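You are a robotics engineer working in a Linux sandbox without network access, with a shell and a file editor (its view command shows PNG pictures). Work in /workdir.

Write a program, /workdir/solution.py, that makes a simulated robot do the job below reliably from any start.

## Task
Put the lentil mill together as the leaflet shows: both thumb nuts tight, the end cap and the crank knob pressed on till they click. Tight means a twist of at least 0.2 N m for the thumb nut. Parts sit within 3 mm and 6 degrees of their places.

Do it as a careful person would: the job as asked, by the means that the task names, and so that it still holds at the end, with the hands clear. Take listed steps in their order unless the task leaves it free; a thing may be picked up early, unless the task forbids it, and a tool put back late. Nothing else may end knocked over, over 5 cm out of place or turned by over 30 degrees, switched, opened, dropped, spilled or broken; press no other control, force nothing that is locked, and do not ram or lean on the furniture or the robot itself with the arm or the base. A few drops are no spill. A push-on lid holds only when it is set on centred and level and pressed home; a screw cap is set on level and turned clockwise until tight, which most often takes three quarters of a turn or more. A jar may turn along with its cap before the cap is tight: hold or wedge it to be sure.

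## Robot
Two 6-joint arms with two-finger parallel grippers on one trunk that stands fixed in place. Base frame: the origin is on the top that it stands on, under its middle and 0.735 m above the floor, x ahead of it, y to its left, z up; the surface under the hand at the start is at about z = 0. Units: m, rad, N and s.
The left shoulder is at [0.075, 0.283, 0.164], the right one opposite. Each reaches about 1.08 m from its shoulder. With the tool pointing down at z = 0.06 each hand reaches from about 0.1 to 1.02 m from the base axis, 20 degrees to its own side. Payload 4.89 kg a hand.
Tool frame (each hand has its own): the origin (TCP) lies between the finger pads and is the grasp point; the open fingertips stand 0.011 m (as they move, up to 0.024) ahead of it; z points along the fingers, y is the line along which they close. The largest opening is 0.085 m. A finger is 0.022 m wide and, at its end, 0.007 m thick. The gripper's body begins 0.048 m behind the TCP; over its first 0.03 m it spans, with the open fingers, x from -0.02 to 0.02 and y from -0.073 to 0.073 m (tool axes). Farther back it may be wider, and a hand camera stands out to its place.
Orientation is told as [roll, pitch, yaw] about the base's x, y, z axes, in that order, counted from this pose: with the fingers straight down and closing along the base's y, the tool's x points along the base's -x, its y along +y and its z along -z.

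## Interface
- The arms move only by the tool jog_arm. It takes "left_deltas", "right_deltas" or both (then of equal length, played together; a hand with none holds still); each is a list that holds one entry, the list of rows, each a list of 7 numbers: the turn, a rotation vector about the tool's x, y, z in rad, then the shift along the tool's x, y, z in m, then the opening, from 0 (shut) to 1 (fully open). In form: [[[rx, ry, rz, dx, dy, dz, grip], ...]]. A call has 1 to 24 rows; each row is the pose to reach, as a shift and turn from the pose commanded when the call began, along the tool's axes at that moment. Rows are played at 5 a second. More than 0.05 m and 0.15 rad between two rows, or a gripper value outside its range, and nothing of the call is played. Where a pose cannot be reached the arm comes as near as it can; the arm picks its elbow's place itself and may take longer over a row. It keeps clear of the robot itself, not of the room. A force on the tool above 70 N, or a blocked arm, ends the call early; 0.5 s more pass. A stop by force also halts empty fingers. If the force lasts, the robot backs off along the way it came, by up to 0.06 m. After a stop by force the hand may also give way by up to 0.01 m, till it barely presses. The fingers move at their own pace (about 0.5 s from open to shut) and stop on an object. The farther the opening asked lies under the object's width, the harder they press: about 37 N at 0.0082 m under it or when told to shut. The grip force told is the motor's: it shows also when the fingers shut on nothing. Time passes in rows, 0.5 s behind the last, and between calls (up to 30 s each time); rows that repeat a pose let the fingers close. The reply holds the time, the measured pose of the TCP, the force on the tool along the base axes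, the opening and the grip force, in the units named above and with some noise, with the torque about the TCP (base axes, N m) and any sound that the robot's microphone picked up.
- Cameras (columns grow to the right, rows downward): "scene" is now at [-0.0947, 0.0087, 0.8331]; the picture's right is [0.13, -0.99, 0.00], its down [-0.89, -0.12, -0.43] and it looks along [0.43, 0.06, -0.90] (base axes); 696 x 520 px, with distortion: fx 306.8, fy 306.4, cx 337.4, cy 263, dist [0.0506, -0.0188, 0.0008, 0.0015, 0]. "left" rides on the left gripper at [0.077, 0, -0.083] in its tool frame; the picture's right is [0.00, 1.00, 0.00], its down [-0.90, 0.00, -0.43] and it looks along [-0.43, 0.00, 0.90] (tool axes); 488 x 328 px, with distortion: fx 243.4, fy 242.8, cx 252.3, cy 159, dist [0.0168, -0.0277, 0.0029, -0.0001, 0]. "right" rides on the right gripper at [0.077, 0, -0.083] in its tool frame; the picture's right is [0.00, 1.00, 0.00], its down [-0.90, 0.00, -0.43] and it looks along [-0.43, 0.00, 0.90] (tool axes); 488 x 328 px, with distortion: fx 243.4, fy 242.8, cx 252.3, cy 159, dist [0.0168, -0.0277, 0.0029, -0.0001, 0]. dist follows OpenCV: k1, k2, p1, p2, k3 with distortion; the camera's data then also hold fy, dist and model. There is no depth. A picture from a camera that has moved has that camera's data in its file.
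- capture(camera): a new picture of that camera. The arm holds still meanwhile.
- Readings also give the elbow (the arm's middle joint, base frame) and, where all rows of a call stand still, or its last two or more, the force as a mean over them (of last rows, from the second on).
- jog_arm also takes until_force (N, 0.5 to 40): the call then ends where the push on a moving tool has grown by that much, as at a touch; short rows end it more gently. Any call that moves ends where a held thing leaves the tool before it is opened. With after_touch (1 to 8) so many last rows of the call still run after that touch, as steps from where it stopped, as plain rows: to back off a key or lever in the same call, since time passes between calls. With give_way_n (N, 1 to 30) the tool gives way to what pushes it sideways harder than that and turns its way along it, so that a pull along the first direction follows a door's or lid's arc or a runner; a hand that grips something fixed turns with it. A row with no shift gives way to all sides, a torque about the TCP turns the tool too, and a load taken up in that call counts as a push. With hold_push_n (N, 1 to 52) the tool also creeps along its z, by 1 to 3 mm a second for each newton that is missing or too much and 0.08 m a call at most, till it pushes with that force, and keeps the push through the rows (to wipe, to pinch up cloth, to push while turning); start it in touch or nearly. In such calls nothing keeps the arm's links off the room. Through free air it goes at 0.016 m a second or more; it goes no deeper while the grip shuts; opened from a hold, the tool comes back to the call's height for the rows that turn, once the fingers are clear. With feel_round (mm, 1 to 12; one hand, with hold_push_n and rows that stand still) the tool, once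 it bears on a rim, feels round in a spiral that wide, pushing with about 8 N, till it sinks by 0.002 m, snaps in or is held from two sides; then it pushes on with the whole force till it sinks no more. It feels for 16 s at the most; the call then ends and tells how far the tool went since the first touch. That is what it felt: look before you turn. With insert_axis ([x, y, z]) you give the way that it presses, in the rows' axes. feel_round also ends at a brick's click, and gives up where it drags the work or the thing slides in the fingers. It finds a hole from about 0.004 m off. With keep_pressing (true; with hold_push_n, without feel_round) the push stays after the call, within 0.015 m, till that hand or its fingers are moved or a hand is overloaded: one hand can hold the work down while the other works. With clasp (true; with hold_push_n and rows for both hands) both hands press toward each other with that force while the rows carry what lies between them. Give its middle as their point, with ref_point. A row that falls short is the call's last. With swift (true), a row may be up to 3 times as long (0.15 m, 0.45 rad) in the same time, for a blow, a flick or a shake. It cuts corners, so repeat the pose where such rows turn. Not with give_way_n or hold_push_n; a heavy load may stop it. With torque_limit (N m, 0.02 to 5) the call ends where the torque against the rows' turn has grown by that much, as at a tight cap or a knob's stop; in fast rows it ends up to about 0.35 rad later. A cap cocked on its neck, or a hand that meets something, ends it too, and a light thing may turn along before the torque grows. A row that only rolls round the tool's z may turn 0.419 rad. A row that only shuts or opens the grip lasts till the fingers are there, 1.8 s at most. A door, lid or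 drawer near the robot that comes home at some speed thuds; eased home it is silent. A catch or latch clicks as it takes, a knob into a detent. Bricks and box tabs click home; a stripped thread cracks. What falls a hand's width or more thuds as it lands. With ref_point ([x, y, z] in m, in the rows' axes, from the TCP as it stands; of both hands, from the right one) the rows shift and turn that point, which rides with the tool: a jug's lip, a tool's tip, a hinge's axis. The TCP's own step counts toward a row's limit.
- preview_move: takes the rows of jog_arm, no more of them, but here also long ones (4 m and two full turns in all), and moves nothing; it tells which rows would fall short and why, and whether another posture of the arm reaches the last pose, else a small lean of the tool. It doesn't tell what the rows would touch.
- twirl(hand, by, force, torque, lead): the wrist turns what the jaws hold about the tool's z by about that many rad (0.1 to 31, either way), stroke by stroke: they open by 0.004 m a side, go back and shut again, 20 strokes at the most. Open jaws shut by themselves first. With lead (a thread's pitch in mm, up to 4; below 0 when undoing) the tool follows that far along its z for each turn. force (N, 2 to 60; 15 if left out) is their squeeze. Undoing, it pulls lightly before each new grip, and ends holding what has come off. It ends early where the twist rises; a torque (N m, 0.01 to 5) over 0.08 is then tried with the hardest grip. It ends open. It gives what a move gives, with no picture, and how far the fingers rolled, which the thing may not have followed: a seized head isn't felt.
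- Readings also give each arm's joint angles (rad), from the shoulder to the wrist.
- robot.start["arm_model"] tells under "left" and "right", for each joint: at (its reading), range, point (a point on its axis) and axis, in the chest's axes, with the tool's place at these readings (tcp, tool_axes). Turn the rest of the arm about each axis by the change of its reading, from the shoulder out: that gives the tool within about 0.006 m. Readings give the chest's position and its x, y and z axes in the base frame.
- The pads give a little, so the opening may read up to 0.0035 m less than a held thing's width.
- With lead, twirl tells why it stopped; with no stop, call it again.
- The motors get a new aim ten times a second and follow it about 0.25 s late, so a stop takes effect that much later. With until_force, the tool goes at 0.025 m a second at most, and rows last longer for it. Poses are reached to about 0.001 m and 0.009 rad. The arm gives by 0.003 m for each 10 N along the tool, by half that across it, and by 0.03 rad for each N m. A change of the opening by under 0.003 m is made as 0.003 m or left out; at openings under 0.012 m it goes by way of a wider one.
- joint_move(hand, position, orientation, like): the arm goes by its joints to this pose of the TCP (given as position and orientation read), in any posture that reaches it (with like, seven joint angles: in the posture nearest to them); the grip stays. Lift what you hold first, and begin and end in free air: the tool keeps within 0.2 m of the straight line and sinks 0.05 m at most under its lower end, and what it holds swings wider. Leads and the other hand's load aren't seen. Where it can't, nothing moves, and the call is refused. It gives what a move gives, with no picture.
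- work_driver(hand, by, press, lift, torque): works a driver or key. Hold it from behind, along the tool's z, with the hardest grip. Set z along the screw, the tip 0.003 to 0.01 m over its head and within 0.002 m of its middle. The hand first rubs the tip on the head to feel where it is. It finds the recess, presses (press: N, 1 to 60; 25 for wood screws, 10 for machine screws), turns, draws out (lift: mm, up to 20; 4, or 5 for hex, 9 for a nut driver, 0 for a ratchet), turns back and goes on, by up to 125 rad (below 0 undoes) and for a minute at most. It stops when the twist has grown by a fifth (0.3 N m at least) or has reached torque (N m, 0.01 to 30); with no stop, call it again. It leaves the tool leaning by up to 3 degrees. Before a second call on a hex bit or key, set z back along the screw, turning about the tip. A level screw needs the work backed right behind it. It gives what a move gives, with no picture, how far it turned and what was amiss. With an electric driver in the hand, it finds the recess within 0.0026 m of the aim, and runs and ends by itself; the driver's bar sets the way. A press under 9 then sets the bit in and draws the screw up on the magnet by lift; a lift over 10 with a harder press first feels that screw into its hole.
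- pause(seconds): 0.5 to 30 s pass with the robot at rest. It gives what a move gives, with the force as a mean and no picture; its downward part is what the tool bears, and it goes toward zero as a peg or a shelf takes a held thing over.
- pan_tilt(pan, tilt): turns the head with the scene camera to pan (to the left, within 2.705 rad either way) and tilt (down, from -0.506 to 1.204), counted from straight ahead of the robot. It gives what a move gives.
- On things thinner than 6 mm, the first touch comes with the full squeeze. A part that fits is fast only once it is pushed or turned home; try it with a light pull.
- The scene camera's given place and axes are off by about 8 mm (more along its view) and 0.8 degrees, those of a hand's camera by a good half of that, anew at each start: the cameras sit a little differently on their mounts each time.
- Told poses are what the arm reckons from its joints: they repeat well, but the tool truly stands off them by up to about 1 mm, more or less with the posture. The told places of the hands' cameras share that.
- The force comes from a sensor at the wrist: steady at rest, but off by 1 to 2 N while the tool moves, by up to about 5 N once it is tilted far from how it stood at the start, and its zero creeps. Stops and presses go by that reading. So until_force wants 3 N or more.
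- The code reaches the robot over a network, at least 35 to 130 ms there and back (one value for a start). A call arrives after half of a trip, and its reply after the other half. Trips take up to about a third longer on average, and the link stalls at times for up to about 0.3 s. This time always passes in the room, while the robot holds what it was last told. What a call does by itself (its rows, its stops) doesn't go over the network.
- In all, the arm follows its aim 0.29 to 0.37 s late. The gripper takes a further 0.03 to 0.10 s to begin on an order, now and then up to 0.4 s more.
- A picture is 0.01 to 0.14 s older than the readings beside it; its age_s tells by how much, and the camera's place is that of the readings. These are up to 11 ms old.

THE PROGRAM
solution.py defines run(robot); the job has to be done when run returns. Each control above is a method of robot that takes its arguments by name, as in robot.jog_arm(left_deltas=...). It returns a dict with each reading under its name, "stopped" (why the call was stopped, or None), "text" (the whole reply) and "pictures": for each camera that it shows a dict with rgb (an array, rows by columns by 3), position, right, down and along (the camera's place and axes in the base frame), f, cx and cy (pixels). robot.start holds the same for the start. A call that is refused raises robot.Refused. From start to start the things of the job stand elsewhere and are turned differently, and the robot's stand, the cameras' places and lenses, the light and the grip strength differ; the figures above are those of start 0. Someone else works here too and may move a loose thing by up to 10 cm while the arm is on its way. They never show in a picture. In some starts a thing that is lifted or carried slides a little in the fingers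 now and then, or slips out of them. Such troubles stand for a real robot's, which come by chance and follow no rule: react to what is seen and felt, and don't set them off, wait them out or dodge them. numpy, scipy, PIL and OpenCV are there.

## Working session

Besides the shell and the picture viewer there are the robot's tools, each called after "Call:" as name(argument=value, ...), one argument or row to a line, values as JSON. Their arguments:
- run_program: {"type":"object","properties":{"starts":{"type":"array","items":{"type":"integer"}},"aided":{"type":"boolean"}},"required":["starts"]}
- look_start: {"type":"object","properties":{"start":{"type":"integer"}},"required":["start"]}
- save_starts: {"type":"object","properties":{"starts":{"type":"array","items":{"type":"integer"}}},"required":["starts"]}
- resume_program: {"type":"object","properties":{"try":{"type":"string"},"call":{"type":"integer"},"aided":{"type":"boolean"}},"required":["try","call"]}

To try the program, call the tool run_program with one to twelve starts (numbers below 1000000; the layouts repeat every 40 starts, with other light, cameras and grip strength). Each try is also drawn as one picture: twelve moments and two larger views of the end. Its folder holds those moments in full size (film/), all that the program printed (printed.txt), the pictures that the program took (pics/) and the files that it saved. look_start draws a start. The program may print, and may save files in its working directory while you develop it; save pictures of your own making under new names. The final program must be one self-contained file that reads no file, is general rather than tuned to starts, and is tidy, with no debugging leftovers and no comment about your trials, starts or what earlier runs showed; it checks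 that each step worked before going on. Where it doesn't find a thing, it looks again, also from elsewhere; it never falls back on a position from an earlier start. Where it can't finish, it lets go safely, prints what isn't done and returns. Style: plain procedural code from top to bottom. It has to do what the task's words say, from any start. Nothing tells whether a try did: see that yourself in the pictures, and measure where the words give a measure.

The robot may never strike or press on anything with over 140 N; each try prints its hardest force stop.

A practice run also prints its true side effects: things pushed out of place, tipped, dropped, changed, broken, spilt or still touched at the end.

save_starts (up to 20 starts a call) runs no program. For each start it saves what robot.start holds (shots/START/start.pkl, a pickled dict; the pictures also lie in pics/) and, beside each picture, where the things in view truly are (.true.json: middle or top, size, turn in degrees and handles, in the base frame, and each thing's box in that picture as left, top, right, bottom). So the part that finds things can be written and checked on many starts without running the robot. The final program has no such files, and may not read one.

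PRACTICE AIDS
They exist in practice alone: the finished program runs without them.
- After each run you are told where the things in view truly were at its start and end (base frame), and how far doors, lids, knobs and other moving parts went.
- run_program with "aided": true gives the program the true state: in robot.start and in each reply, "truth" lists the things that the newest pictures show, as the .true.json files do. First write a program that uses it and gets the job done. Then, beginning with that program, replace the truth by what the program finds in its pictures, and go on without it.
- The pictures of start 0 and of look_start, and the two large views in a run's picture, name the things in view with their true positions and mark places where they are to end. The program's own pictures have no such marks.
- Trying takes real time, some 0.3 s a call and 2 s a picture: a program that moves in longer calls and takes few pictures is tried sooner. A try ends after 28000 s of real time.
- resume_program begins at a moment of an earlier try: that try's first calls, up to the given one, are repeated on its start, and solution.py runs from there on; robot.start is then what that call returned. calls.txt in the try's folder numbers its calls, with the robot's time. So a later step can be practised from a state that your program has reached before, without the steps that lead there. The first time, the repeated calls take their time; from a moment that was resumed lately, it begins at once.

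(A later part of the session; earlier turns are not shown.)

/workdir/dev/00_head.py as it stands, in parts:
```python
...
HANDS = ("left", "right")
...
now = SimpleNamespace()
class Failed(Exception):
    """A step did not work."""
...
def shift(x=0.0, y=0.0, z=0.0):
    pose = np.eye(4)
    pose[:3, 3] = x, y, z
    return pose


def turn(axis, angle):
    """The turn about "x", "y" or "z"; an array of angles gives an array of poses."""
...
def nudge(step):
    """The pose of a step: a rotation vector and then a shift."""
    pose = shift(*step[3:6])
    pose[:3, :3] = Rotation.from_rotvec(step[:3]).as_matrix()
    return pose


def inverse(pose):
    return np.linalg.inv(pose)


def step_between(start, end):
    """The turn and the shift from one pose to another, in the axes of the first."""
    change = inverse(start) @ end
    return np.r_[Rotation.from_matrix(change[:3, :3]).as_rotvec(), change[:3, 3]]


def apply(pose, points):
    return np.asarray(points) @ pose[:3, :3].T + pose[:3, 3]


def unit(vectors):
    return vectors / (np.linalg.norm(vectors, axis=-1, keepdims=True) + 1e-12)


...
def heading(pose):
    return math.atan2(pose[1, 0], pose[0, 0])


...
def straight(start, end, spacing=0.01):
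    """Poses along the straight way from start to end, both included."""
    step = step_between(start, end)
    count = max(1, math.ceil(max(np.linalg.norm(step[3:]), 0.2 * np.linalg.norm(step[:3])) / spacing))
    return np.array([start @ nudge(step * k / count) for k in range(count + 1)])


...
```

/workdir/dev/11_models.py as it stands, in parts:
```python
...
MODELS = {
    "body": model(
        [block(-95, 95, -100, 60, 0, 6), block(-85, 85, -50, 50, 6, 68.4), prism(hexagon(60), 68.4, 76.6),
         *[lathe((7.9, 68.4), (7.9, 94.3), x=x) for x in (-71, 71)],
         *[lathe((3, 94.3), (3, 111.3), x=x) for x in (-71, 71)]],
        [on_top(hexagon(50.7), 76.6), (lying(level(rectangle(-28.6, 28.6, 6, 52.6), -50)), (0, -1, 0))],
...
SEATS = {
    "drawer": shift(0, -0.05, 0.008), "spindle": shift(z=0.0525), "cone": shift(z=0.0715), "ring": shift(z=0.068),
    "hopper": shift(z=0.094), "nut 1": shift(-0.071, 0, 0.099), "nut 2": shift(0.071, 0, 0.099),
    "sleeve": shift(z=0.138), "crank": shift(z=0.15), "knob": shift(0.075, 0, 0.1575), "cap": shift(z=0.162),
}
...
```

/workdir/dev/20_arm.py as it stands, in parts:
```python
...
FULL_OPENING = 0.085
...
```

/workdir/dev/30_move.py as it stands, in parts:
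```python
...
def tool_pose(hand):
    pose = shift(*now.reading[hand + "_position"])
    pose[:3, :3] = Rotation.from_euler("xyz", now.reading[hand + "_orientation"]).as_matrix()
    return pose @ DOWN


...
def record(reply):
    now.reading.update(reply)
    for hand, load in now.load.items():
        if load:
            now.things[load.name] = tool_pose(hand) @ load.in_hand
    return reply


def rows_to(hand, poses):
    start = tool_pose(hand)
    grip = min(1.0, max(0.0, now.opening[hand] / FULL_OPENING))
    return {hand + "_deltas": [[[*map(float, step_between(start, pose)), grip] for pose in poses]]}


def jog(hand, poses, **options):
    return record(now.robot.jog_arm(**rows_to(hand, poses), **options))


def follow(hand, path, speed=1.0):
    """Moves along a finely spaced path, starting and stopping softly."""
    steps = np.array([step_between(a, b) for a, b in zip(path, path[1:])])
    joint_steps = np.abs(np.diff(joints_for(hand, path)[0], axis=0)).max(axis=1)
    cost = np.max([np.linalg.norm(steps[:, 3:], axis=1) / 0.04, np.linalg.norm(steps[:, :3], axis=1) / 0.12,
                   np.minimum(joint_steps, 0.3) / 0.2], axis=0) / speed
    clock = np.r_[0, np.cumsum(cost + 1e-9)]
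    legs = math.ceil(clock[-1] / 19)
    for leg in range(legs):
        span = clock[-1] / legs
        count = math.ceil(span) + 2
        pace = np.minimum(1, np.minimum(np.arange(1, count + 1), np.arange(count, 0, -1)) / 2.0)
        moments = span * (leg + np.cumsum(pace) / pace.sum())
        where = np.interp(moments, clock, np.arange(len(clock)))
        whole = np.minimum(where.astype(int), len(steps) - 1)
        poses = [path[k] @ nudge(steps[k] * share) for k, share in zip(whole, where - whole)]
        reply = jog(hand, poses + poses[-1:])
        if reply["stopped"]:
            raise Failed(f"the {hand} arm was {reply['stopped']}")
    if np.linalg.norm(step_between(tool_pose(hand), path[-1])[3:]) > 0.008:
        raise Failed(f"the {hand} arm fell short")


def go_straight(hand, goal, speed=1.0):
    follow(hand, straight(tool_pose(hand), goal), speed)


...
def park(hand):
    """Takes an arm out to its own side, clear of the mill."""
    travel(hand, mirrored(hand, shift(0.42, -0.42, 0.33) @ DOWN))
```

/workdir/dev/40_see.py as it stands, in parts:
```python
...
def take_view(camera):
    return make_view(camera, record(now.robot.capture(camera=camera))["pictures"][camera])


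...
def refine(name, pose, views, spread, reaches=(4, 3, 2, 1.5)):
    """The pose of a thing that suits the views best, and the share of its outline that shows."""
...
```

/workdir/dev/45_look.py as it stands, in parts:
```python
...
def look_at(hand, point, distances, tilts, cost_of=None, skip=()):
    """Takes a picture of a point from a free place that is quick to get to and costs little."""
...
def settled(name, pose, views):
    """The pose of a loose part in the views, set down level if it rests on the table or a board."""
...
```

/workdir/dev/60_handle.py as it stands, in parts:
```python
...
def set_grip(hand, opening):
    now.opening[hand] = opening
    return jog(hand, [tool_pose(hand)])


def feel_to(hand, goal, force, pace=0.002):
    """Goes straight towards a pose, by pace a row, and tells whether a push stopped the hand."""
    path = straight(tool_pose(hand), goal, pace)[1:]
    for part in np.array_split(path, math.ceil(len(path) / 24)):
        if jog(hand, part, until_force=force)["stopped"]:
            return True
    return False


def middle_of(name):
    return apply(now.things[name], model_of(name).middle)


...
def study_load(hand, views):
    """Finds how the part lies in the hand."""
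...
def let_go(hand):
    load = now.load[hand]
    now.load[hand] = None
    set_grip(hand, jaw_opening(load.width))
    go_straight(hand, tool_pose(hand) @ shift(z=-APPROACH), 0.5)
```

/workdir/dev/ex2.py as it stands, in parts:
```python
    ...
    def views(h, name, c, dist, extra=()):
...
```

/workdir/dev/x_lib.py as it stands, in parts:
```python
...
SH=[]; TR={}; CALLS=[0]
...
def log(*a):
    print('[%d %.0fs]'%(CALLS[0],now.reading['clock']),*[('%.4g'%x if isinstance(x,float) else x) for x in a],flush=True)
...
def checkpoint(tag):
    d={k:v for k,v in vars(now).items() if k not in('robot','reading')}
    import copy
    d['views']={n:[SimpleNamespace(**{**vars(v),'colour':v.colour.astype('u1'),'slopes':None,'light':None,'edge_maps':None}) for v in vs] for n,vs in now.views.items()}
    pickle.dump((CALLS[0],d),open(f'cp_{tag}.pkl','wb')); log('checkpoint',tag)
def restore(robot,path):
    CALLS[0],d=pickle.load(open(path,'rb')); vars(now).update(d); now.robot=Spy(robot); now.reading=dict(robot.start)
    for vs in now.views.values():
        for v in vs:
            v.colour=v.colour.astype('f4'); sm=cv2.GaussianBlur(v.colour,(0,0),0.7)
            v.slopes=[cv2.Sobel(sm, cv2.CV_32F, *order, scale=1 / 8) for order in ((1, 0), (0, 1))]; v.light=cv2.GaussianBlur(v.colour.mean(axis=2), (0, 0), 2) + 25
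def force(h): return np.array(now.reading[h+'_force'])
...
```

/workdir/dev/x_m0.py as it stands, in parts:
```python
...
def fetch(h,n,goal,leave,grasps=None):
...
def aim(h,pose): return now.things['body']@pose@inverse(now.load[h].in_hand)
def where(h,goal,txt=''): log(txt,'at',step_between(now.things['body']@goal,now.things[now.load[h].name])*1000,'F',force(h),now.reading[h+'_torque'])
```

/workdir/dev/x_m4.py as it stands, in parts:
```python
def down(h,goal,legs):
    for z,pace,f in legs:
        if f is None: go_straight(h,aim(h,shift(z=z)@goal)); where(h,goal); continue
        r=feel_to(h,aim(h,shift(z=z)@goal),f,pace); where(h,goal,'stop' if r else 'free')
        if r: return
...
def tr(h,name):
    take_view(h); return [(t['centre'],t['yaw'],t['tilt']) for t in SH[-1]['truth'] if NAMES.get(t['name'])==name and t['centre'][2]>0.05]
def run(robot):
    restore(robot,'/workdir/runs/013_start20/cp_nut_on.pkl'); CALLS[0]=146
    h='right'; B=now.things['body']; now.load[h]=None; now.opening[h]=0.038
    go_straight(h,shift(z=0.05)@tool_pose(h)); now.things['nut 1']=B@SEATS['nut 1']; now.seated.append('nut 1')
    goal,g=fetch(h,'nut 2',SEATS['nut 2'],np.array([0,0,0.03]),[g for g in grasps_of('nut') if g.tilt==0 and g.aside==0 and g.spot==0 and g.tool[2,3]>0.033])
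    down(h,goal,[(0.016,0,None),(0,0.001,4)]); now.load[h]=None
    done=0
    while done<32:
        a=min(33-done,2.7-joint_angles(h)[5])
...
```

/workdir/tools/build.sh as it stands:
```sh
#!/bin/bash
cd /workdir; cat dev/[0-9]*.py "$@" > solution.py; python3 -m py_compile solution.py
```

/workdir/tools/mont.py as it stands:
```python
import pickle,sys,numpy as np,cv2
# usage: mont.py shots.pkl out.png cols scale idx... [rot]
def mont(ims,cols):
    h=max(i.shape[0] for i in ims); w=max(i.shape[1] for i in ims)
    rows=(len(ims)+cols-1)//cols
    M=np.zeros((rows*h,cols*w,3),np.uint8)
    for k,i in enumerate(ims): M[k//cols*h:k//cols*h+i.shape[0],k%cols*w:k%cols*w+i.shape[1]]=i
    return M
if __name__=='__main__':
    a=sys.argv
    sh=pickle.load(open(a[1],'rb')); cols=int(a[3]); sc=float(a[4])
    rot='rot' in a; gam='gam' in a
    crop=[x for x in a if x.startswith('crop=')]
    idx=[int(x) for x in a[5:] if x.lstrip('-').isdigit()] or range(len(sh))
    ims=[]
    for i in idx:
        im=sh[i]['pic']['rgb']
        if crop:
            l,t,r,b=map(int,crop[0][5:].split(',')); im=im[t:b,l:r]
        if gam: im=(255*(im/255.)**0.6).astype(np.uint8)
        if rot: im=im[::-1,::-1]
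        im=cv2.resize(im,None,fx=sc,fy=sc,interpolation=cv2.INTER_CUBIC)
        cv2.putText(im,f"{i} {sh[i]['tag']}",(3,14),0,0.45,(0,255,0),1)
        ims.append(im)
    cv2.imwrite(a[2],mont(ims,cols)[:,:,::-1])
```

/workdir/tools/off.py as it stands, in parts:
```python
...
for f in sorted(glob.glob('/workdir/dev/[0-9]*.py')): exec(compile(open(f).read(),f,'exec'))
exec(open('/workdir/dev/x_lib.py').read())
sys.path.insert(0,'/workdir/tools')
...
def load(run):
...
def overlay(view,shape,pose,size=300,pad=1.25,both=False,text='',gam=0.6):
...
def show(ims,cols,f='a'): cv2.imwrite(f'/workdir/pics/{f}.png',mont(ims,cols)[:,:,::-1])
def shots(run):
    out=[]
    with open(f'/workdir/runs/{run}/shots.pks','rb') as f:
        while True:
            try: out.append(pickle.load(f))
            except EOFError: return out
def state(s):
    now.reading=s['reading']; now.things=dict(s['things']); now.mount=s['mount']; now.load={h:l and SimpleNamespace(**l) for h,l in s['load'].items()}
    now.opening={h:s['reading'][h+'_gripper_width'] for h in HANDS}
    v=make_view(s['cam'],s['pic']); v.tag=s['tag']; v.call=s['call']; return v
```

```bash
cd /workdir; grep -v -e inspect -e pregrasp -e checkpoint -e ' mill ' runs/015_start20/printed.txt | cut -c1-210 | head -48
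```

```text
[149 465s] grasp 1.611 0 0 [ 0.  -0.  13.5]
[154 476s] grip 0.0247 27.9 [-2.    0.01  0.27 -0.44 -0.31 -0.37]
[156 478s] load nut 2 0.5453 [ 1.37 -9.03  0.09  0.98  0.07 -0.85] [ 8.08 14.39 29.34  0.57  0.12  0.75]
[158 480s] load nut 2 0.5301 [ 0.87  5.32 -0.14  1.12  0.13 -1.2 ] [ 8.68 13.49 29.43  0.64  0.14  0.84]
[159 482s]  at [-1.12 -2.08  4.43 -0.4  -0.49 16.49] F [0.1 0.2 0. ] [-0.04, 0.0, 0.04]
   <160 jog_arm> stopped in row 12 (right hand): touch
[160 485s] stop at [-1.12 -2.08  4.43 -0.09  0.13  6.58] F [-0.2  0.4  0.8] [0.01, 0.03, 0.05]
   <161 jog_arm> 
[162 487s] 2.69 [([0.338, 0.087, 0.112], -60.0, 0), ([0.348, -0.055, 0.118], -47.0, 0)] [ 72.19  -1.12 143.08] [-3.9 -2.6  1.4] [-0.03, 0.08, 0.04] 2.71
   <166 jog_arm> 
[167 498s] 8.1 [([0.338, 0.087, 0.112], -60.0, 0), ([0.348, -0.055, 0.117], 3.0, 0)] [ 71.03  -0.54 142.78] [ 0.1 -0.5  0.5] [0.02, 0.01, 0.05] 2.705
   <171 jog_arm> 
[172 508s] 13.5 [([0.338, 0.087, 0.112], -60.0, 0), ([0.348, -0.055, 0.116], 53.0, 0)] [ 71.21  -0.85 141.68] [ 0.2 -0.7  0.6] [0.02, 0.05, 0.05] 2.698
   <176 jog_arm> 
[177 518s] 18.91 [([0.338, 0.087, 0.112], -60.0, 0), ([0.348, -0.055, 0.115], 104.0, 0)] [ 71.41  -0.86 140.38] [ 0.1 -0.7  0.3] [0.07, 0.07, 0.06] 2.702
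   <181 jog_arm> 
[182 527s] 24.31 [([0.338, 0.087, 0.112], -60.0, 0), ([0.348, -0.055, 0.114], 156.0, 0)] [ 71.31  -0.86 139.88] [ 0.6 -0.7  0.8] [-0.03, 0.07, 0.05] 2.704
   <186 jog_arm> 
[187 537s] 29.71 [([0.338, 0.087, 0.112], -60.0, 0), ([0.348, -0.055, 0.113], -153.0, 0)] [ 71.43  -0.56 138.78] [ 0.7 -0.3  0.4] [0.02, 0.06, 0.04] 2.704
   <191 jog_arm> 
[192 546s] 33 [([0.338, 0.086, 0.112], -60.0, 0), ([0.348, -0.055, 0.113], 18.0, 0)] [ 71.59  -1.07 138.18] [-4.1 -2.8  2.2] [-0.04, 0.16, 0.05] 0.585
   <196 twirl> fingers rolled: 3.997 strokes: 4 stopped: the twist at the wrist rose to the torque asked for
[197 576s] [([0.338, 0.086, 0.112], -60.0, 0), ([0.347, -0.055, 0.112], 107.0, 0)]
[200 581s] grasp 2.494 0 -6 [-6.   0.   3.5]
[205 592s] grip 0.0171 28.3 [-5.03 -3.99 -1.75 -0.46 -0.24  0.1 ]
[207 594s] load sleeve 0.8332 [  0.14 -38.46  11.34   0.54   0.53  -1.89] [ 9.34 21.62 27.93  0.66  0.21  0.86]
[209 599s] load sleeve 0.4175 [ 0.28 12.21 11.04  0.14  0.5  -1.29] [ 9.91 41.95 28.44  0.94  0.27  1.22]
[210 601s]  at [-0.9  -1.14  4.78  0.42 -0.1  40.04] F [ 0.2 -0.3  0.4] [0.03, 0.02, 0.03]
   <211 jog_arm> stopped in row 22 (right hand): touch
[211 606s] stop at [-0.92 -0.13 -5.22  0.3   0.1  -0.37] F [ 0.5 -0.1  1.4] [0.0, 0.05, 0.03]
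[214 609s] [([0.342, 0.015, 0.144], -131.0, 0)]
[216 614s] grasp 1.986 0 0 [-0.  0.  2.]
[221 624s] grip 0.0201 27.6 [ 1.89 -4.47  4.14 -0.12 -0.42  0.34]
[223 626s] load crank 0.4869 [  3.88 -17.58  -5.73  -0.07   0.34  -0.35] [7.8  6.82 2.78 0.09 0.15 0.25]
[225 630s] load crank 0.3928 [ 5.04 -6.81 -0.83  0.42 -0.02 -0.73] [8.01 8.44 3.1  0.15 0.16 0.25]
[226 632s]  at [-0.98 -1.92  2.36  0.22  0.87 27.93] F [0.5 0.  0.4] [-0.01, 0.06, 0.04]
[227 636s] free at [ 1.11  5.82 -6.62 -0.28 -0.31 -0.27] F [-0.5 -0.6  5.8] [-0.08, 0.06, 0.05]
[230 639s] [([0.345, -0.022, 0.159], -87.0, 4)]
[232 645s] grasp 1.826 15 0 [ 0.62 -0.17  5.59]
[237 657s] grip 0.0156 27.9 [ 3.15 -1.79 -4.34 -0.59 -0.15  0.11]
[239 658s] load cap 0.5493 [ 0.8   5.2   3.04  0.57  0.34 -0.65] [ 9.67 20.94 29.24  0.94  0.16  1.21]
[242 666s] load cap 0.6163 [ 0.27 16.54  1.36  1.08  0.21 -1.91] [ 9.15 18.58 28.4   0.91  0.14  1.2 ]
[243 668s]  at [-2.13 -1.03  3.34  0.53  0.56 16.14] F [-0.1 -0.7  0.9] [0.09, -0.05, 0.0]
   <244 jog_arm> stopped in row 18 (right hand): touch
[244 672s] stop at [-2.13 -1.03  3.34  0.22  0.44  2.14] F [-0.1 -0.3  1.9] [0.06, -0.06, -0.01]
   <245 jog_arm> heard: snap
[245 676s] free at [ 7.    6.86 -5.86 -1.64 -0.08 -3.41] F [-0.4 -1.3 23.2] [-0.03, 0.07, 0.0]
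Traceback (most recent call last):
```

```bash
cd /workdir && ls pics | head -40; python3 - <<'EOF'
import pickle,cv2,numpy as np,sys
sys.path.insert(0,'/workdir/tools')
for r in('004_start1','005_start1'):
    try:
        sh=pickle.load(open(f'/workdir/runs/{r}/shots.pkl','rb')); print(r,[s['tag'] for s in sh][:14])
    except Exception as e: print(r,e)
EOF
```

```text
a.png
b.png
c.png
leaf1.png
004_start1 [Errno 2] No such file or directory: '/workdir/runs/004_start1/shots.pkl'
005_start1 ['leaf', 'leaf', 'leaf', 'leaf', 'leaf', 'leaf', 'body', 'body', 'body', 'body']
```

View /workdir/pics/leaf1.png

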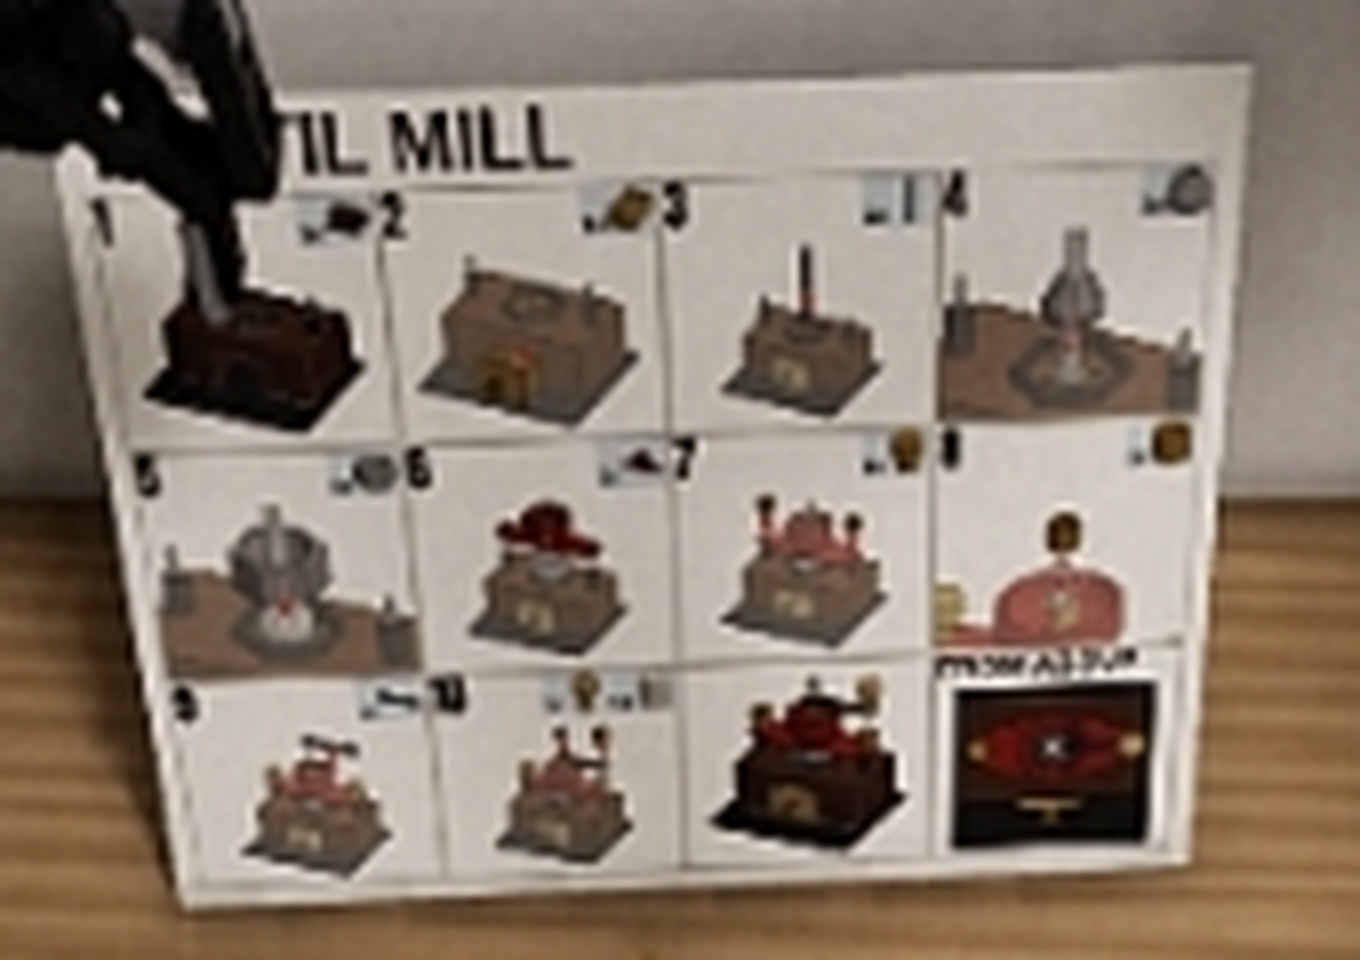

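```bash
cd /workdir && python3 - <<'EOF'
s=open('/workdir/dev/30_move.py').read()
old=s[s.index('def rows_to'):s.index('def follow')]
new='''def jog(hand, poses, **options):
    """Sends the tool through poses. Rows count from the commanded pose, kept in now.aim."""
    grip = now.opening[hand] / FULL_OPENING
    rows = [[*map(float, step_between(now.aim[hand], pose)), grip] for pose in poses]
    reply = record(now.robot.jog_arm(**{hand + "_deltas": [rows]}, **options))
    now.aim[hand] = tool_pose(hand) if reply["stopped"] else poses[-1]
    return reply


'''
s=s.replace(old,new)
s=s.replace('''            raise Failed(f"the {hand} arm was {reply['stopped']}")
    if np.linalg.norm(step_between(tool_pose(hand), path[-1])[3:]) > 0.008:
        raise Failed(f"the {hand} arm fell short")
''','''            raise Failed(f"the {hand} arm was {reply['stopped']}")
    error = step_between(now.aim[hand], tool_pose(hand))
    log("err", error*1000)
    if np.linalg.norm(error[3:]) > 0.008:
        now.aim[hand] = tool_pose(hand)
        raise Failed(f"the {hand} arm fell short")
    now.aim[hand] = now.aim[hand] @ nudge(0.3 * error)
''')
s=s.replace("follow(hand, straight(tool_pose(hand), goal), speed)","follow(hand, straight(now.aim[hand], goal), speed)")
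open('/workdir/dev/30_move.py','w').write(s)
s=open('/workdir/dev/60_handle.py').read()
s=s.replace("return jog(hand, [tool_pose(hand)])","return jog(hand, [now.aim[hand]])").replace("path = straight(tool_pose(hand), goal, pace)","path = straight(now.aim[hand], goal, pace)")
open('/workdir/dev/60_handle.py','w').write(s)
s=open('/workdir/dev/x_lib.py').read()
s=s.replace("now.reading=dict(robot.start)\n","now.reading=dict(robot.start); now.reading.update(robot.pause(seconds=0.5)); CALLS[0]+=1\n    if not hasattr(now,'aim'): now.aim={h:tool_pose(h) for h in HANDS}\n")
open('/workdir/dev/x_lib.py','w').write(s)
s=open('/workdir/dev/x_m4.py').read()
open('/workdir/dev/x_m5.py','w').write(s[:s.index('def run(')]+'''
def press(h,goal):
    for i in range(9):
        r=jog(h,[shift(z=-0.0007)@now.aim[h],shift(z=-0.0014)@now.aim[h]]); where(h,goal,r.get('heard'))
        if r.get('heard') or force(h)[2]>32: break
    jog(h,[shift(z=force(h)[2]*0.00033)@now.aim[h]]); where(h,goal,'eased')
def run(robot):
    restore(robot,'/workdir/runs/015_start20/cp_cap_hover.pkl'); h='right'
    goal=inverse(now.things['body'])@shift(z=-0.032)@now.things['cap']; goal=SEATS['cap']@turn('z',heading(goal))
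    down(h,goal,[(0.016,0,None),(-0.003,0.001,5)]); press(h,goal); let_go(h); log(tr(h,'cap'),tr(h,'crank')); now.seated.append('cap')
    checkpoint('cap')
    n='knob'; c=middle_of(n); v=look_at(h,c,[.2],[.3],skip=[n]); now.things[n],s=settled(n,now.things[n],[v]); now.views[n]=[v]; log(s)
    goal,g=fetch(h,'knob',SEATS['knob'],np.array([0,0,0.032]))
    v=take_view(h); c,s=refine('crank',now.things['crank'],[v],[.02,.05,.1,.001,.001,.001]); log('crank',s,step_between(now.things['body']@SEATS['crank'],c)*1000,tr(h,'crank'))
    checkpoint('knob_hover')
    goal=inverse(now.things['body'])@c@shift(.075,0,.0075)@turn('z',heading(goal))
    down(h,goal,[(0.018,0,None),(-0.003,0.001,5)]); press(h,goal); let_go(h); log(tr(h,'knob'),tr(h,'crank')); now.seated.append('knob')
    park(h)
''')
EOF
tools/build.sh dev/x_lib.py dev/x_m0.py dev/x_m5.py
```

```text
(no output)
```

Call:
resume_program(
  try="015_start20",
  call=242,
  aided=true,
)

```text
start 20: the program ran to its end; ended at 732 s after 44 calls; force stops 0; side effects: none; picture: runs/016_start20/film.png
truly, at the start (base frame, m): mill body middle [0.323, 0.014, 0.056], turned -86.0 degrees; flour drawer middle [0.345, 0.394, 0.031], turned 89.0 degrees; mill spindle middle [0.34, 0.22, 0.071], turned -90.0 degrees; grinding cone middle [0.21, 0.287, 0.022], turned -14.0 degrees; grinding ring middle [0.235, 0.382, 0.023], turned -93.0 degrees; mill hopper middle [0.442, -0.332, 0.032], turned -103.0 degrees; spacer sleeve middle [0.275, -0.281, 0.016], turned 179.0 degrees; mill crank middle [0.336, -0.288, 0.021], turned -97.0 degrees; thumb nut middle [0.218, -0.151, 0.023], turned 3.0 degrees; thumb nut middle [0.443, -0.096, 0.013], turned 100.0 degrees; spindle end cap middle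 [0.282, -0.49, 0.01], turned 149.0 degrees; wooden crank knob middle [0.321, -0.152, 0.024], turned 17.0 degrees; lentil mill leaflet middle [0.617, 0.006, 0.133], turned -89.0 degrees; mill parts board middle [0.34, 0.3, 0.013], turned -90.0 degrees; mill parts board middle [0.331, -0.291, 0.005], turned -97.0 degrees
truly, at the end (base frame, m): mill body middle [0.323, 0.014, 0.056], turned -86.0 degrees; flour drawer middle [0.324, 0.014, 0.029], turned -86.0 degrees; grinding ring middle [0.343, 0.015, 0.081], turned -147.0 degrees; mill hopper middle [0.343, 0.016, 0.116], turned -86.0 degrees; mill crank middle [0.345, -0.022, 0.159], turned -87.0 degrees; thumb nut middle [0.338, 0.086, 0.112], turned -60.0 degrees; thumb nut middle [0.347, -0.055, 0.112], turned 107.0 degrees; spindle end cap middle [0.343, 0.015, 0.173], turned -132.0 degrees; wooden crank knob middle [0.348, -0.058, 0.182], turned 35.0 degrees; mill parts board middle [0.34, 0.3, 0.013], turned -90.0 degrees; mill parts board middle [0.331, -0.291, 0.005], turned -97.0 degrees; napkin middle [0.281, -0.594, 0.022], its own corners [[0.389, -0.596, 0.006], [0.291, -0.558, 0.001], [0.171, -0.568, 0.001], [0.26, -0.652, 0.001]], 16% lying open
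[([0.345, -0.022, 0.159], -87.0, 4)]
[253 681s] checkpoint cap
[254 685s] err [ 4.38  3.49 -2.58  0.51 -0.95 -0.62]
[255 685s] 0.4775
[256 687s] err [ 4.38  3.49 -2.58  0.39 -0.22 -0.37]
[257 687s] inspect knob 0.4854 [ -6.3  -13.75  16.03  -0.97  -0.57  -0.14]
[257 687s] grasp 2.024 75 0 [-2.33 -0.62 28.35]
[258 692s] err [ 5.5  -0.6   1.53  0.23 -0.65 -0.54]
[259 692s] pregrasp knob 0.4938 [ 2.41 13.67 18.37  1.2   0.36  0.42]
[260 694s] err [-3.71  0.18  0.56 -0.22 -0.56 -0.36]
[262 697s] grip 0.027 28 [ 2.76 -4.94 -1.02  0.36 -0.3   0.12]
[263 699s] err [-0.   -0.    0.    0.26  0.08  0.13]
[264 699s] load knob 0.3586 [-0.43 18.94  0.45 -0.37  0.34 -1.48] [9.91 9.65 8.98 0.86 0.14 1.  ]
[266 706s] err [ 3.24 -1.57  0.78 -0.06 -0.25 -0.17]
[267 706s] mill 0.9407 [-0.03  0.02  0.44 -0.61 -0.   -0.16]
[267 706s] load knob 0.5606 [-0.35 13.    0.81 -0.29  0.24 -0.33] [9.9  8.37 9.68 0.5  0.13 0.63]
[269 706s] crank 0.4615 [ 1.22  9.85 22.13 -0.69 -0.7  -0.56] [([0.345, -0.022, 0.159], -87.0, 4)]
[269 706s] checkpoint knob_hover
[270 708s] err [-2.21 -0.65  3.1  -0.48 -0.2   0.21]
[270 708s]  at [-2.17 -1.25 -2.94  0.11 -0.09 17.47] F [-1.3 -1.7  2.6] [0.3, -0.33, -0.08]
   <271 jog_arm> stopped in row 16 (right hand): touch
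[271 712s] stop at [-2.72  0.67 -3.95 -0.15 -0.21  5.51] F [-1.3 -1.7  5.4] [0.24, -0.25, -0.09]
[272 713s] None at [-4.03  3.42 -2.03 -0.21 -0.08  4.57] F [-1.6 -2.5  7.1] [0.16, -0.21, -0.09]
[273 714s] None at [-3.81  4.52 -2.97 -0.43 -0.3   4.1 ] F [-1.3 -2.1  8. ] [0.14, -0.19, -0.07]
[274 716s] None at [-4.08  5.48 -2.97 -0.27 -0.22  2.92] F [-1.  -2.1 10. ] [0.11, -0.15, -0.14]
[275 717s] None at [-3.58  5.63 -2.91 -0.16 -0.04  2.11] F [-1.1 -1.4 11. ] [0.15, -0.15, -0.15]
[276 718s] None at [-3.88  7.63 -1.88  0.06  0.33  1.15] F [-1.  -0.6 12.8] [0.12, -0.12, -0.13]
[277 719s] None at [-2.37  7.   -4.71 -0.1   0.55  0.43] F [-1.3  0.7 14.5] [0.18, -0.1, -0.2]
[278 720s] None at [-2.99  1.64 -2.95  0.18 -0.09 -1.97] F [-1.1 -2.2 11.4] [0.21, -0.24, -0.12]
[279 721s] None at [-3.53  3.56 -2.96 -0.06 -0.36 -2.73] F [-1.1 -2.7 13. ] [0.15, -0.16, -0.15]
[280 722s] None at [-4.13  7.54 -3.92 -0.84 -0.05 -3.74] F [-0.5 -2.7 15.9] [0.11, -0.15, -0.17]
[281 723s] eased at [-3.76  2.46 -2.02 -0.56 -0.11 -1.25] F [-1.2 -2.1  7. ] [0.19, -0.26, -0.1]
[283 727s] err [ 5.79  0.02 -1.58 -0.64  1.14  0.55]
[285 727s] [([0.348, -0.058, 0.182], 35.0, 10)] [([0.345, -0.022, 0.159], -87.0, 4)]
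[286 732s] err [-4.    3.    0.01 -1.1   0.3   0.8 ]
```

```bash
cd /workdir; grep -v -e inspect -e pregrasp -e checkpoint -e ' mill ' runs/016_start20/printed.txt | cut -c1-170 | head -34
```

```text
[244 670s] err [-1.75 -0.46 -0.47  0.08  0.16  0.19]
[244 670s]  at [-1.63  0.91  0.    0.06 -0.23 15.83] F [ 0.  -0.5  0.6] [0.06, -0.06, -0.01]
   <245 jog_arm> stopped in row 18 (right hand): touch
[245 674s] stop at [-1.63  0.91  0.   -0.1  -0.07  2.13] F [-0.1 -0.8  1.5] [0.09, -0.04, -0.01]
[246 675s] None at [ 3.61 -5.67  0.82  0.2   0.57  1.96] F [-0.3 -0.2  6. ] [-0.01, -0.02, 0.01]
[247 676s] None at [ 3.61 -5.67  0.82 -0.42  0.82  1.76] F [-0.6 -1.1  8.9] [0.06, -0.03, 0.0]
   <248 jog_arm> heard: snap
[248 677s] snap at [ 2.   -4.2   0.3   0.14  0.24  0.76] F [-0.1  0.5  8.7] [0.06, -0.03, 0.01]
[249 678s] eased at [ 3.61 -5.67  0.82 -0.1   0.31  0.76] F [-0.4  0.   4.2] [0.03, -0.06, 0.03]
[251 681s] err [ 4.47  4.01  1.9   0.1  -0.22  0.23]
[253 681s] [([0.343, 0.015, 0.173], -131.0, 0)] [([0.345, -0.022, 0.159], -87.0, 4)]
[254 685s] err [ 4.38  3.49 -2.58  0.51 -0.95 -0.62]
[255 685s] 0.4775
[256 687s] err [ 4.38  3.49 -2.58  0.39 -0.22 -0.37]
[257 687s] grasp 2.024 75 0 [-2.33 -0.62 28.35]
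[258 692s] err [ 5.5  -0.6   1.53  0.23 -0.65 -0.54]
[260 694s] err [-3.71  0.18  0.56 -0.22 -0.56 -0.36]
[262 697s] grip 0.027 28 [ 2.76 -4.94 -1.02  0.36 -0.3   0.12]
[263 699s] err [-0.   -0.    0.    0.26  0.08  0.13]
[264 699s] load knob 0.3586 [-0.43 18.94  0.45 -0.37  0.34 -1.48] [9.91 9.65 8.98 0.86 0.14 1.  ]
[266 706s] err [ 3.24 -1.57  0.78 -0.06 -0.25 -0.17]
[267 706s] load knob 0.5606 [-0.35 13.    0.81 -0.29  0.24 -0.33] [9.9  8.37 9.68 0.5  0.13 0.63]
[269 706s] crank 0.4615 [ 1.22  9.85 22.13 -0.69 -0.7  -0.56] [([0.345, -0.022, 0.159], -87.0, 4)]
[270 708s] err [-2.21 -0.65  3.1  -0.48 -0.2   0.21]
[270 708s]  at [-2.17 -1.25 -2.94  0.11 -0.09 17.47] F [-1.3 -1.7  2.6] [0.3, -0.33, -0.08]
   <271 jog_arm> stopped in row 16 (right hand): touch
[271 712s] stop at [-2.72  0.67 -3.95 -0.15 -0.21  5.51] F [-1.3 -1.7  5.4] [0.24, -0.25, -0.09]
[272 713s] None at [-4.03  3.42 -2.03 -0.21 -0.08  4.57] F [-1.6 -2.5  7.1] [0.16, -0.21, -0.09]
[273 714s] None at [-3.81  4.52 -2.97 -0.43 -0.3   4.1 ] F [-1.3 -2.1  8. ] [0.14, -0.19, -0.07]
[274 716s] None at [-4.08  5.48 -2.97 -0.27 -0.22  2.92] F [-1.  -2.1 10. ] [0.11, -0.15, -0.14]
[275 717s] None at [-3.58  5.63 -2.91 -0.16 -0.04  2.11] F [-1.1 -1.4 11. ] [0.15, -0.15, -0.15]
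[276 718s] None at [-3.88  7.63 -1.88  0.06  0.33  1.15] F [-1.  -0.6 12.8] [0.12, -0.12, -0.13]
[277 719s] None at [-2.37  7.   -4.71 -0.1   0.55  0.43] F [-1.3  0.7 14.5] [0.18, -0.1, -0.2]
[278 720s] None at [-2.99  1.64 -2.95  0.18 -0.09 -1.97] F [-1.1 -2.2 11.4] [0.21, -0.24, -0.12]
```

```bash
cd /workdir && python3 - <<'EOF'
s=open('/workdir/dev/x_m5.py').read()
open('/workdir/dev/x_m6.py','w').write(s[:s.index('def run(')]+'''
def run(robot):
    restore(robot,'/workdir/runs/016_start20/cp_knob_hover.pkl'); h='right'; CALLS[0]=287; now.load[h]=None; now.aim={k:tool_pose(k) for k in HANDS}
    B=now.things['body']; now.things['knob']=B@SEATS['knob']; now.opening[h]=0.085
    for az,t,d in((-1.57,1.5,.17),(-1.57,1.1,.17),(-0.6,1.3,.17)):
        want=B[:3,:3]@[np.cos(az),np.sin(az),0]
        look_at(h,apply(B,[.04,0,.16]),[d,d+.03],[t,t-.15,t-.3],lambda dd,j:-20*unit(dd*[1,1,0])@want,skip=list(now.things))
    log([(t['name'],t['centre'],t['yaw'],t['tilt']) for t in SH[0]['truth'] if t['centre'][2]>0.07 and 'tilt' in t])
''')
EOF
tools/build.sh dev/x_lib.py dev/x_m0.py dev/x_m6.py
```

```text
(no output)
```

Call:
resume_program(
  try="016_start20",
  call=286,
  aided=true,
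)

```text
start 20: the program ran to its end; ended at 744 s after 7 calls; force stops 0; side effects: none; picture: runs/017_start20/film.png
truly, at the start (base frame, m): mill body middle [0.323, 0.014, 0.056], turned -86.0 degrees; flour drawer middle [0.345, 0.394, 0.031], turned 89.0 degrees; mill spindle middle [0.34, 0.22, 0.071], turned -90.0 degrees; grinding cone middle [0.21, 0.287, 0.022], turned -14.0 degrees; grinding ring middle [0.235, 0.382, 0.023], turned -93.0 degrees; mill hopper middle [0.442, -0.332, 0.032], turned -103.0 degrees; spacer sleeve middle [0.275, -0.281, 0.016], turned 179.0 degrees; mill crank middle [0.336, -0.288, 0.021], turned -97.0 degrees; thumb nut middle [0.218, -0.151, 0.023], turned 3.0 degrees; thumb nut middle [0.443, -0.096, 0.013], turned 100.0 degrees; spindle end cap middle [0.282, -0.49, 0.01], turned 149.0 degrees; wooden crank knob middle [0.321, -0.152, 0.024], turned 17.0 degrees; lentil mill leaflet middle [0.617, 0.006, 0.133], turned -89.0 degrees; mill parts board middle [0.34, 0.3, 0.013], turned -90.0 degrees; mill parts board middle [0.331, -0.291, 0.005], turned -97.0 degrees
truly, at the end (base frame, m): mill body middle [0.323, 0.014, 0.056], turned -86.0 degrees; flour drawer middle [0.324, 0.014, 0.029], turned -86.0 degrees; mill spindle middle [0.343, 0.016, 0.113], turned -147.0 degrees; grinding ring middle [0.343, 0.015, 0.081], turned -147.0 degrees; mill hopper middle [0.343, 0.016, 0.116], turned -86.0 degrees; spacer sleeve middle [0.342, 0.016, 0.144], turned -131.0 degrees; mill crank middle [0.345, -0.022, 0.159], turned -87.0 degrees; thumb nut middle [0.338, 0.086, 0.112], turned -60.0 degrees; thumb nut middle [0.347, -0.055, 0.112], turned 107.0 degrees; spindle end cap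 middle [0.343, 0.015, 0.173], turned -132.0 degrees; wooden crank knob middle [0.348, -0.058, 0.182], turned 35.0 degrees; lentil mill leaflet middle [0.617, 0.006, 0.133], turned -89.0 degrees; mill parts board middle [0.331, -0.291, 0.005], turned -97.0 degrees; mill parts board middle [0.34, 0.3, 0.013], turned -90.0 degrees
[288 738s] err [-0.43 -0.51 -3.64  1.91 -0.84  0.71]
[290 740s] err [ 0.17  0.5  -2.38  0.68 -0.74  0.48]
[292 744s] err [ 1.05 -0.5  -1.53  0.91  0.34 -0.34]
[293 744s] [('grinding ring', [0.343, 0.015, 0.081], -147.0, 0), ('mill hopper', [0.343, 0.016, 0.116], -86.0, 0), ('spacer sleeve', [0.342, 0.016, 0.144], -131.0, 0), ('mill crank', [0.345, -0.022, 0.159], -87.0, 4), ('thumb nut', [0.338, 0.086, 0.112], -60.0, 0), ('thumb nut', [0.347, -0.055, 0.112], 107.0, 0), ('spindle end cap', [0.343, 0.015, 0.173], -132.0, 0), ('wooden crank knob', [0.348, -0.058, 0.182], 35.0, 10), ('lentil mill leaflet', [0.617, 0.006, 0.133], -89.0, 0)]
```

```bash
cd /workdir && python3 - <<'EOF'
exec(open('/workdir/tools/off.py').read())
S=shots('017_start20'); ims=[cv2.resize((255*(s['pic']['rgb'][::-1,::-1][40:280,110:390]/255.)**.7).astype('u1'),None,fx=2,fy=2,interpolation=cv2.INTER_CUBIC) for s in S]
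show(ims,3)
EOF
```

```text
(no output)
```

View /workdir/pics/a.png

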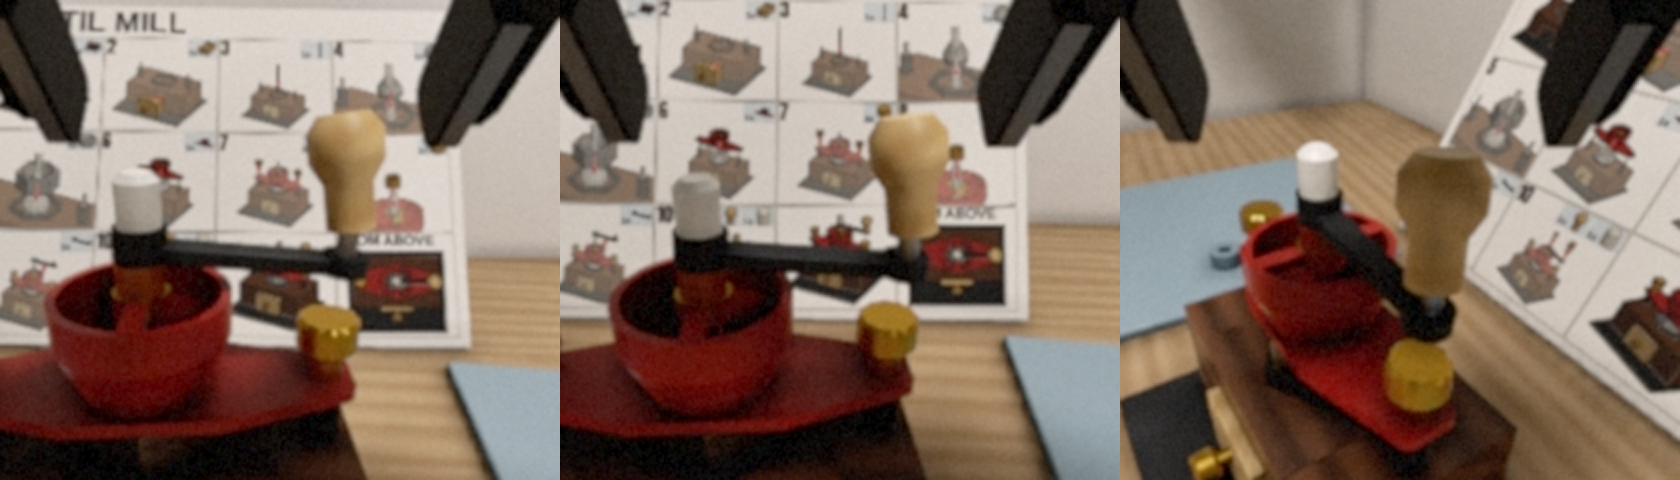

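```bash
cd /workdir && cat > tools/t5.py <<'EOF'
exec(open('/workdir/tools/off.py').read())
S=shots('017_start20'); V=[state(s) for s in S]; B=now.things['body']
SAG=lambda a:shift(z=.006)@turn('y',a)@shift(z=-.006)
now.things['knob']=B@shift(.075,0,.162)
for a in(0,.07,.1):
    c,s=refine('crank',B@SEATS['crank']@SAG(a),V,[.03,.05,.1,.001,.001,.001]); print(s,step_between(B@SEATS['crank'],c)*1000, apply(inverse(B)@c,[.075,0,.021])*1000)
k,s=refine('knob',B@shift(.077,0,.162)@turn('y',-.15),V,[.1,.1,.1,.002,.002,.002]); print(s,(inverse(B)@k)[:3,2:]*1000)
p,s=refine('cap',B@SEATS['cap'],V,[.05,.05,.1,.002,.002,.002]); print(s,(inverse(B)@p)[:3,2:]*1000)
ims=[overlay(v,MODELS['crank'],c,400,1.2) for v in V]
S=shots('016_start20')
for s in S[-2:-1]+S[:1]:
    v=state(s); B=now.things['body']
    for a in(0,.07):
        c,s=refine('crank',B@SEATS['crank']@SAG(a),[v],[.03,.05,.1,.001,.001,.001]); print(v.call,s,step_between(B@SEATS['crank'],c)*1000, apply(inverse(B)@c,[.075,0,.021])*1000)
    ims.append(overlay(v,MODELS['crank'],c,400,1.8))
show(ims,5)
EOF
python3 tools/t5.py
```

```text
0.30867954051987095 [-109.14   37.23  -21.11    0.33   -0.62    0.72] [ 76.06  -0.07 168.88]
0.44858763589978784 [-57.78  69.97 -24.55  -0.04   0.14   0.81] [ 76.23  -0.66 166.53]
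0.44882616032558875 [-10.19  73.87 -27.58  -0.1    0.57   0.62] [ 76.22  -1.34 166.04]
0.4901917133801745 [[-138.52   76.92]
 [ 132.02   -2.51]
 [ 981.52  163.27]]
0.5959883074297146 [[  5.28   0.7 ]
 [ -3.72  -0.12]
 [999.98 163.88]]
284 0.32181677691550836 [15.26  7.82  3.   -0.43  0.61 -0.29] [ 74.73   0.52 170.12]
284 0.3864753035342879 [  2.2   73.98 -15.03  -0.52   0.07   0.3 ] [ 75.82  -1.1  165.7 ]
252 0.5482278957508736 [27.98 10.03 -9.98 -0.97  0.29 -0.02] [ 74.23  -1.03 170.21]
252 0.5634401746991402 [23.2  69.36 -3.27 -0.21  0.47 -0.02] [ 76.06  -0.2  165.72]
```

View /workdir/pics/a.png

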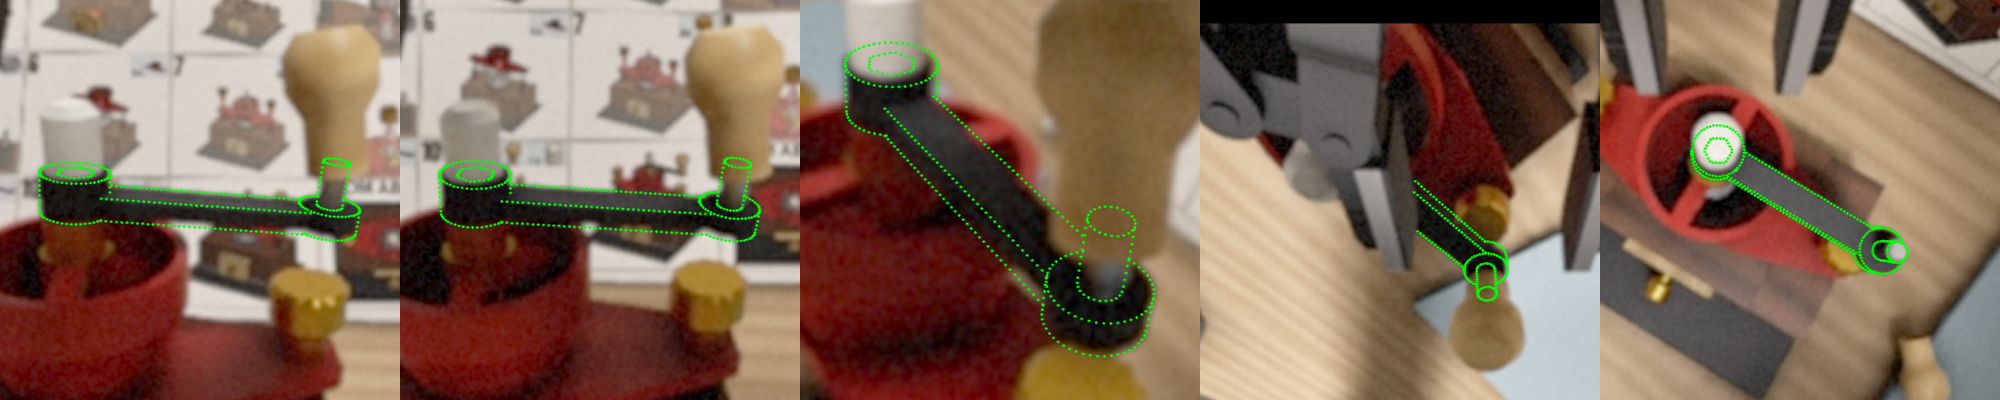

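```bash
cd /workdir && python3 - <<'EOF'
s=open('/workdir/dev/x_m5.py').read()
open('/workdir/dev/x_m6.py','w').write(s[:s.index('def run(')].replace('range(9)','range(16)')+'''
def run(robot):
    restore(robot,'/workdir/runs/016_start20/cp_knob_hover.pkl'); h='right'
    B=now.things['body']; SAG=lambda a:shift(z=.006)@turn('y',a)@shift(z=-.006)
    v=take_view(h); c,s=refine('crank',B@SEATS['crank']@SAG(.07),[v],[.01,.01,.1,.0005,.0005,.0005]); log('crank',s,step_between(B@SEATS['crank'],c)*1000,apply(inverse(B)@c,[.075,0,.021])*1000)
    goal=inverse(B)@c@shift(.075,0,.0075); goal=goal@turn('z',heading(inverse(B@goal)@now.things['knob']))
    go_straight(h,aim(h,goal@shift(z=0.018))); where(h,goal)
    v=take_view(h); study_load(h,[v])
    feel_to(h,aim(h,goal@shift(z=-0.003)),4,0.001); where(h,goal)
    press(h,goal); let_go(h); log(tr(h,'knob'),tr(h,'crank')); now.seated.append('knob')
    park(h)
''')
EOF
tools/build.sh dev/x_lib.py dev/x_m0.py dev/x_m6.py
```

```text
(no output)
```

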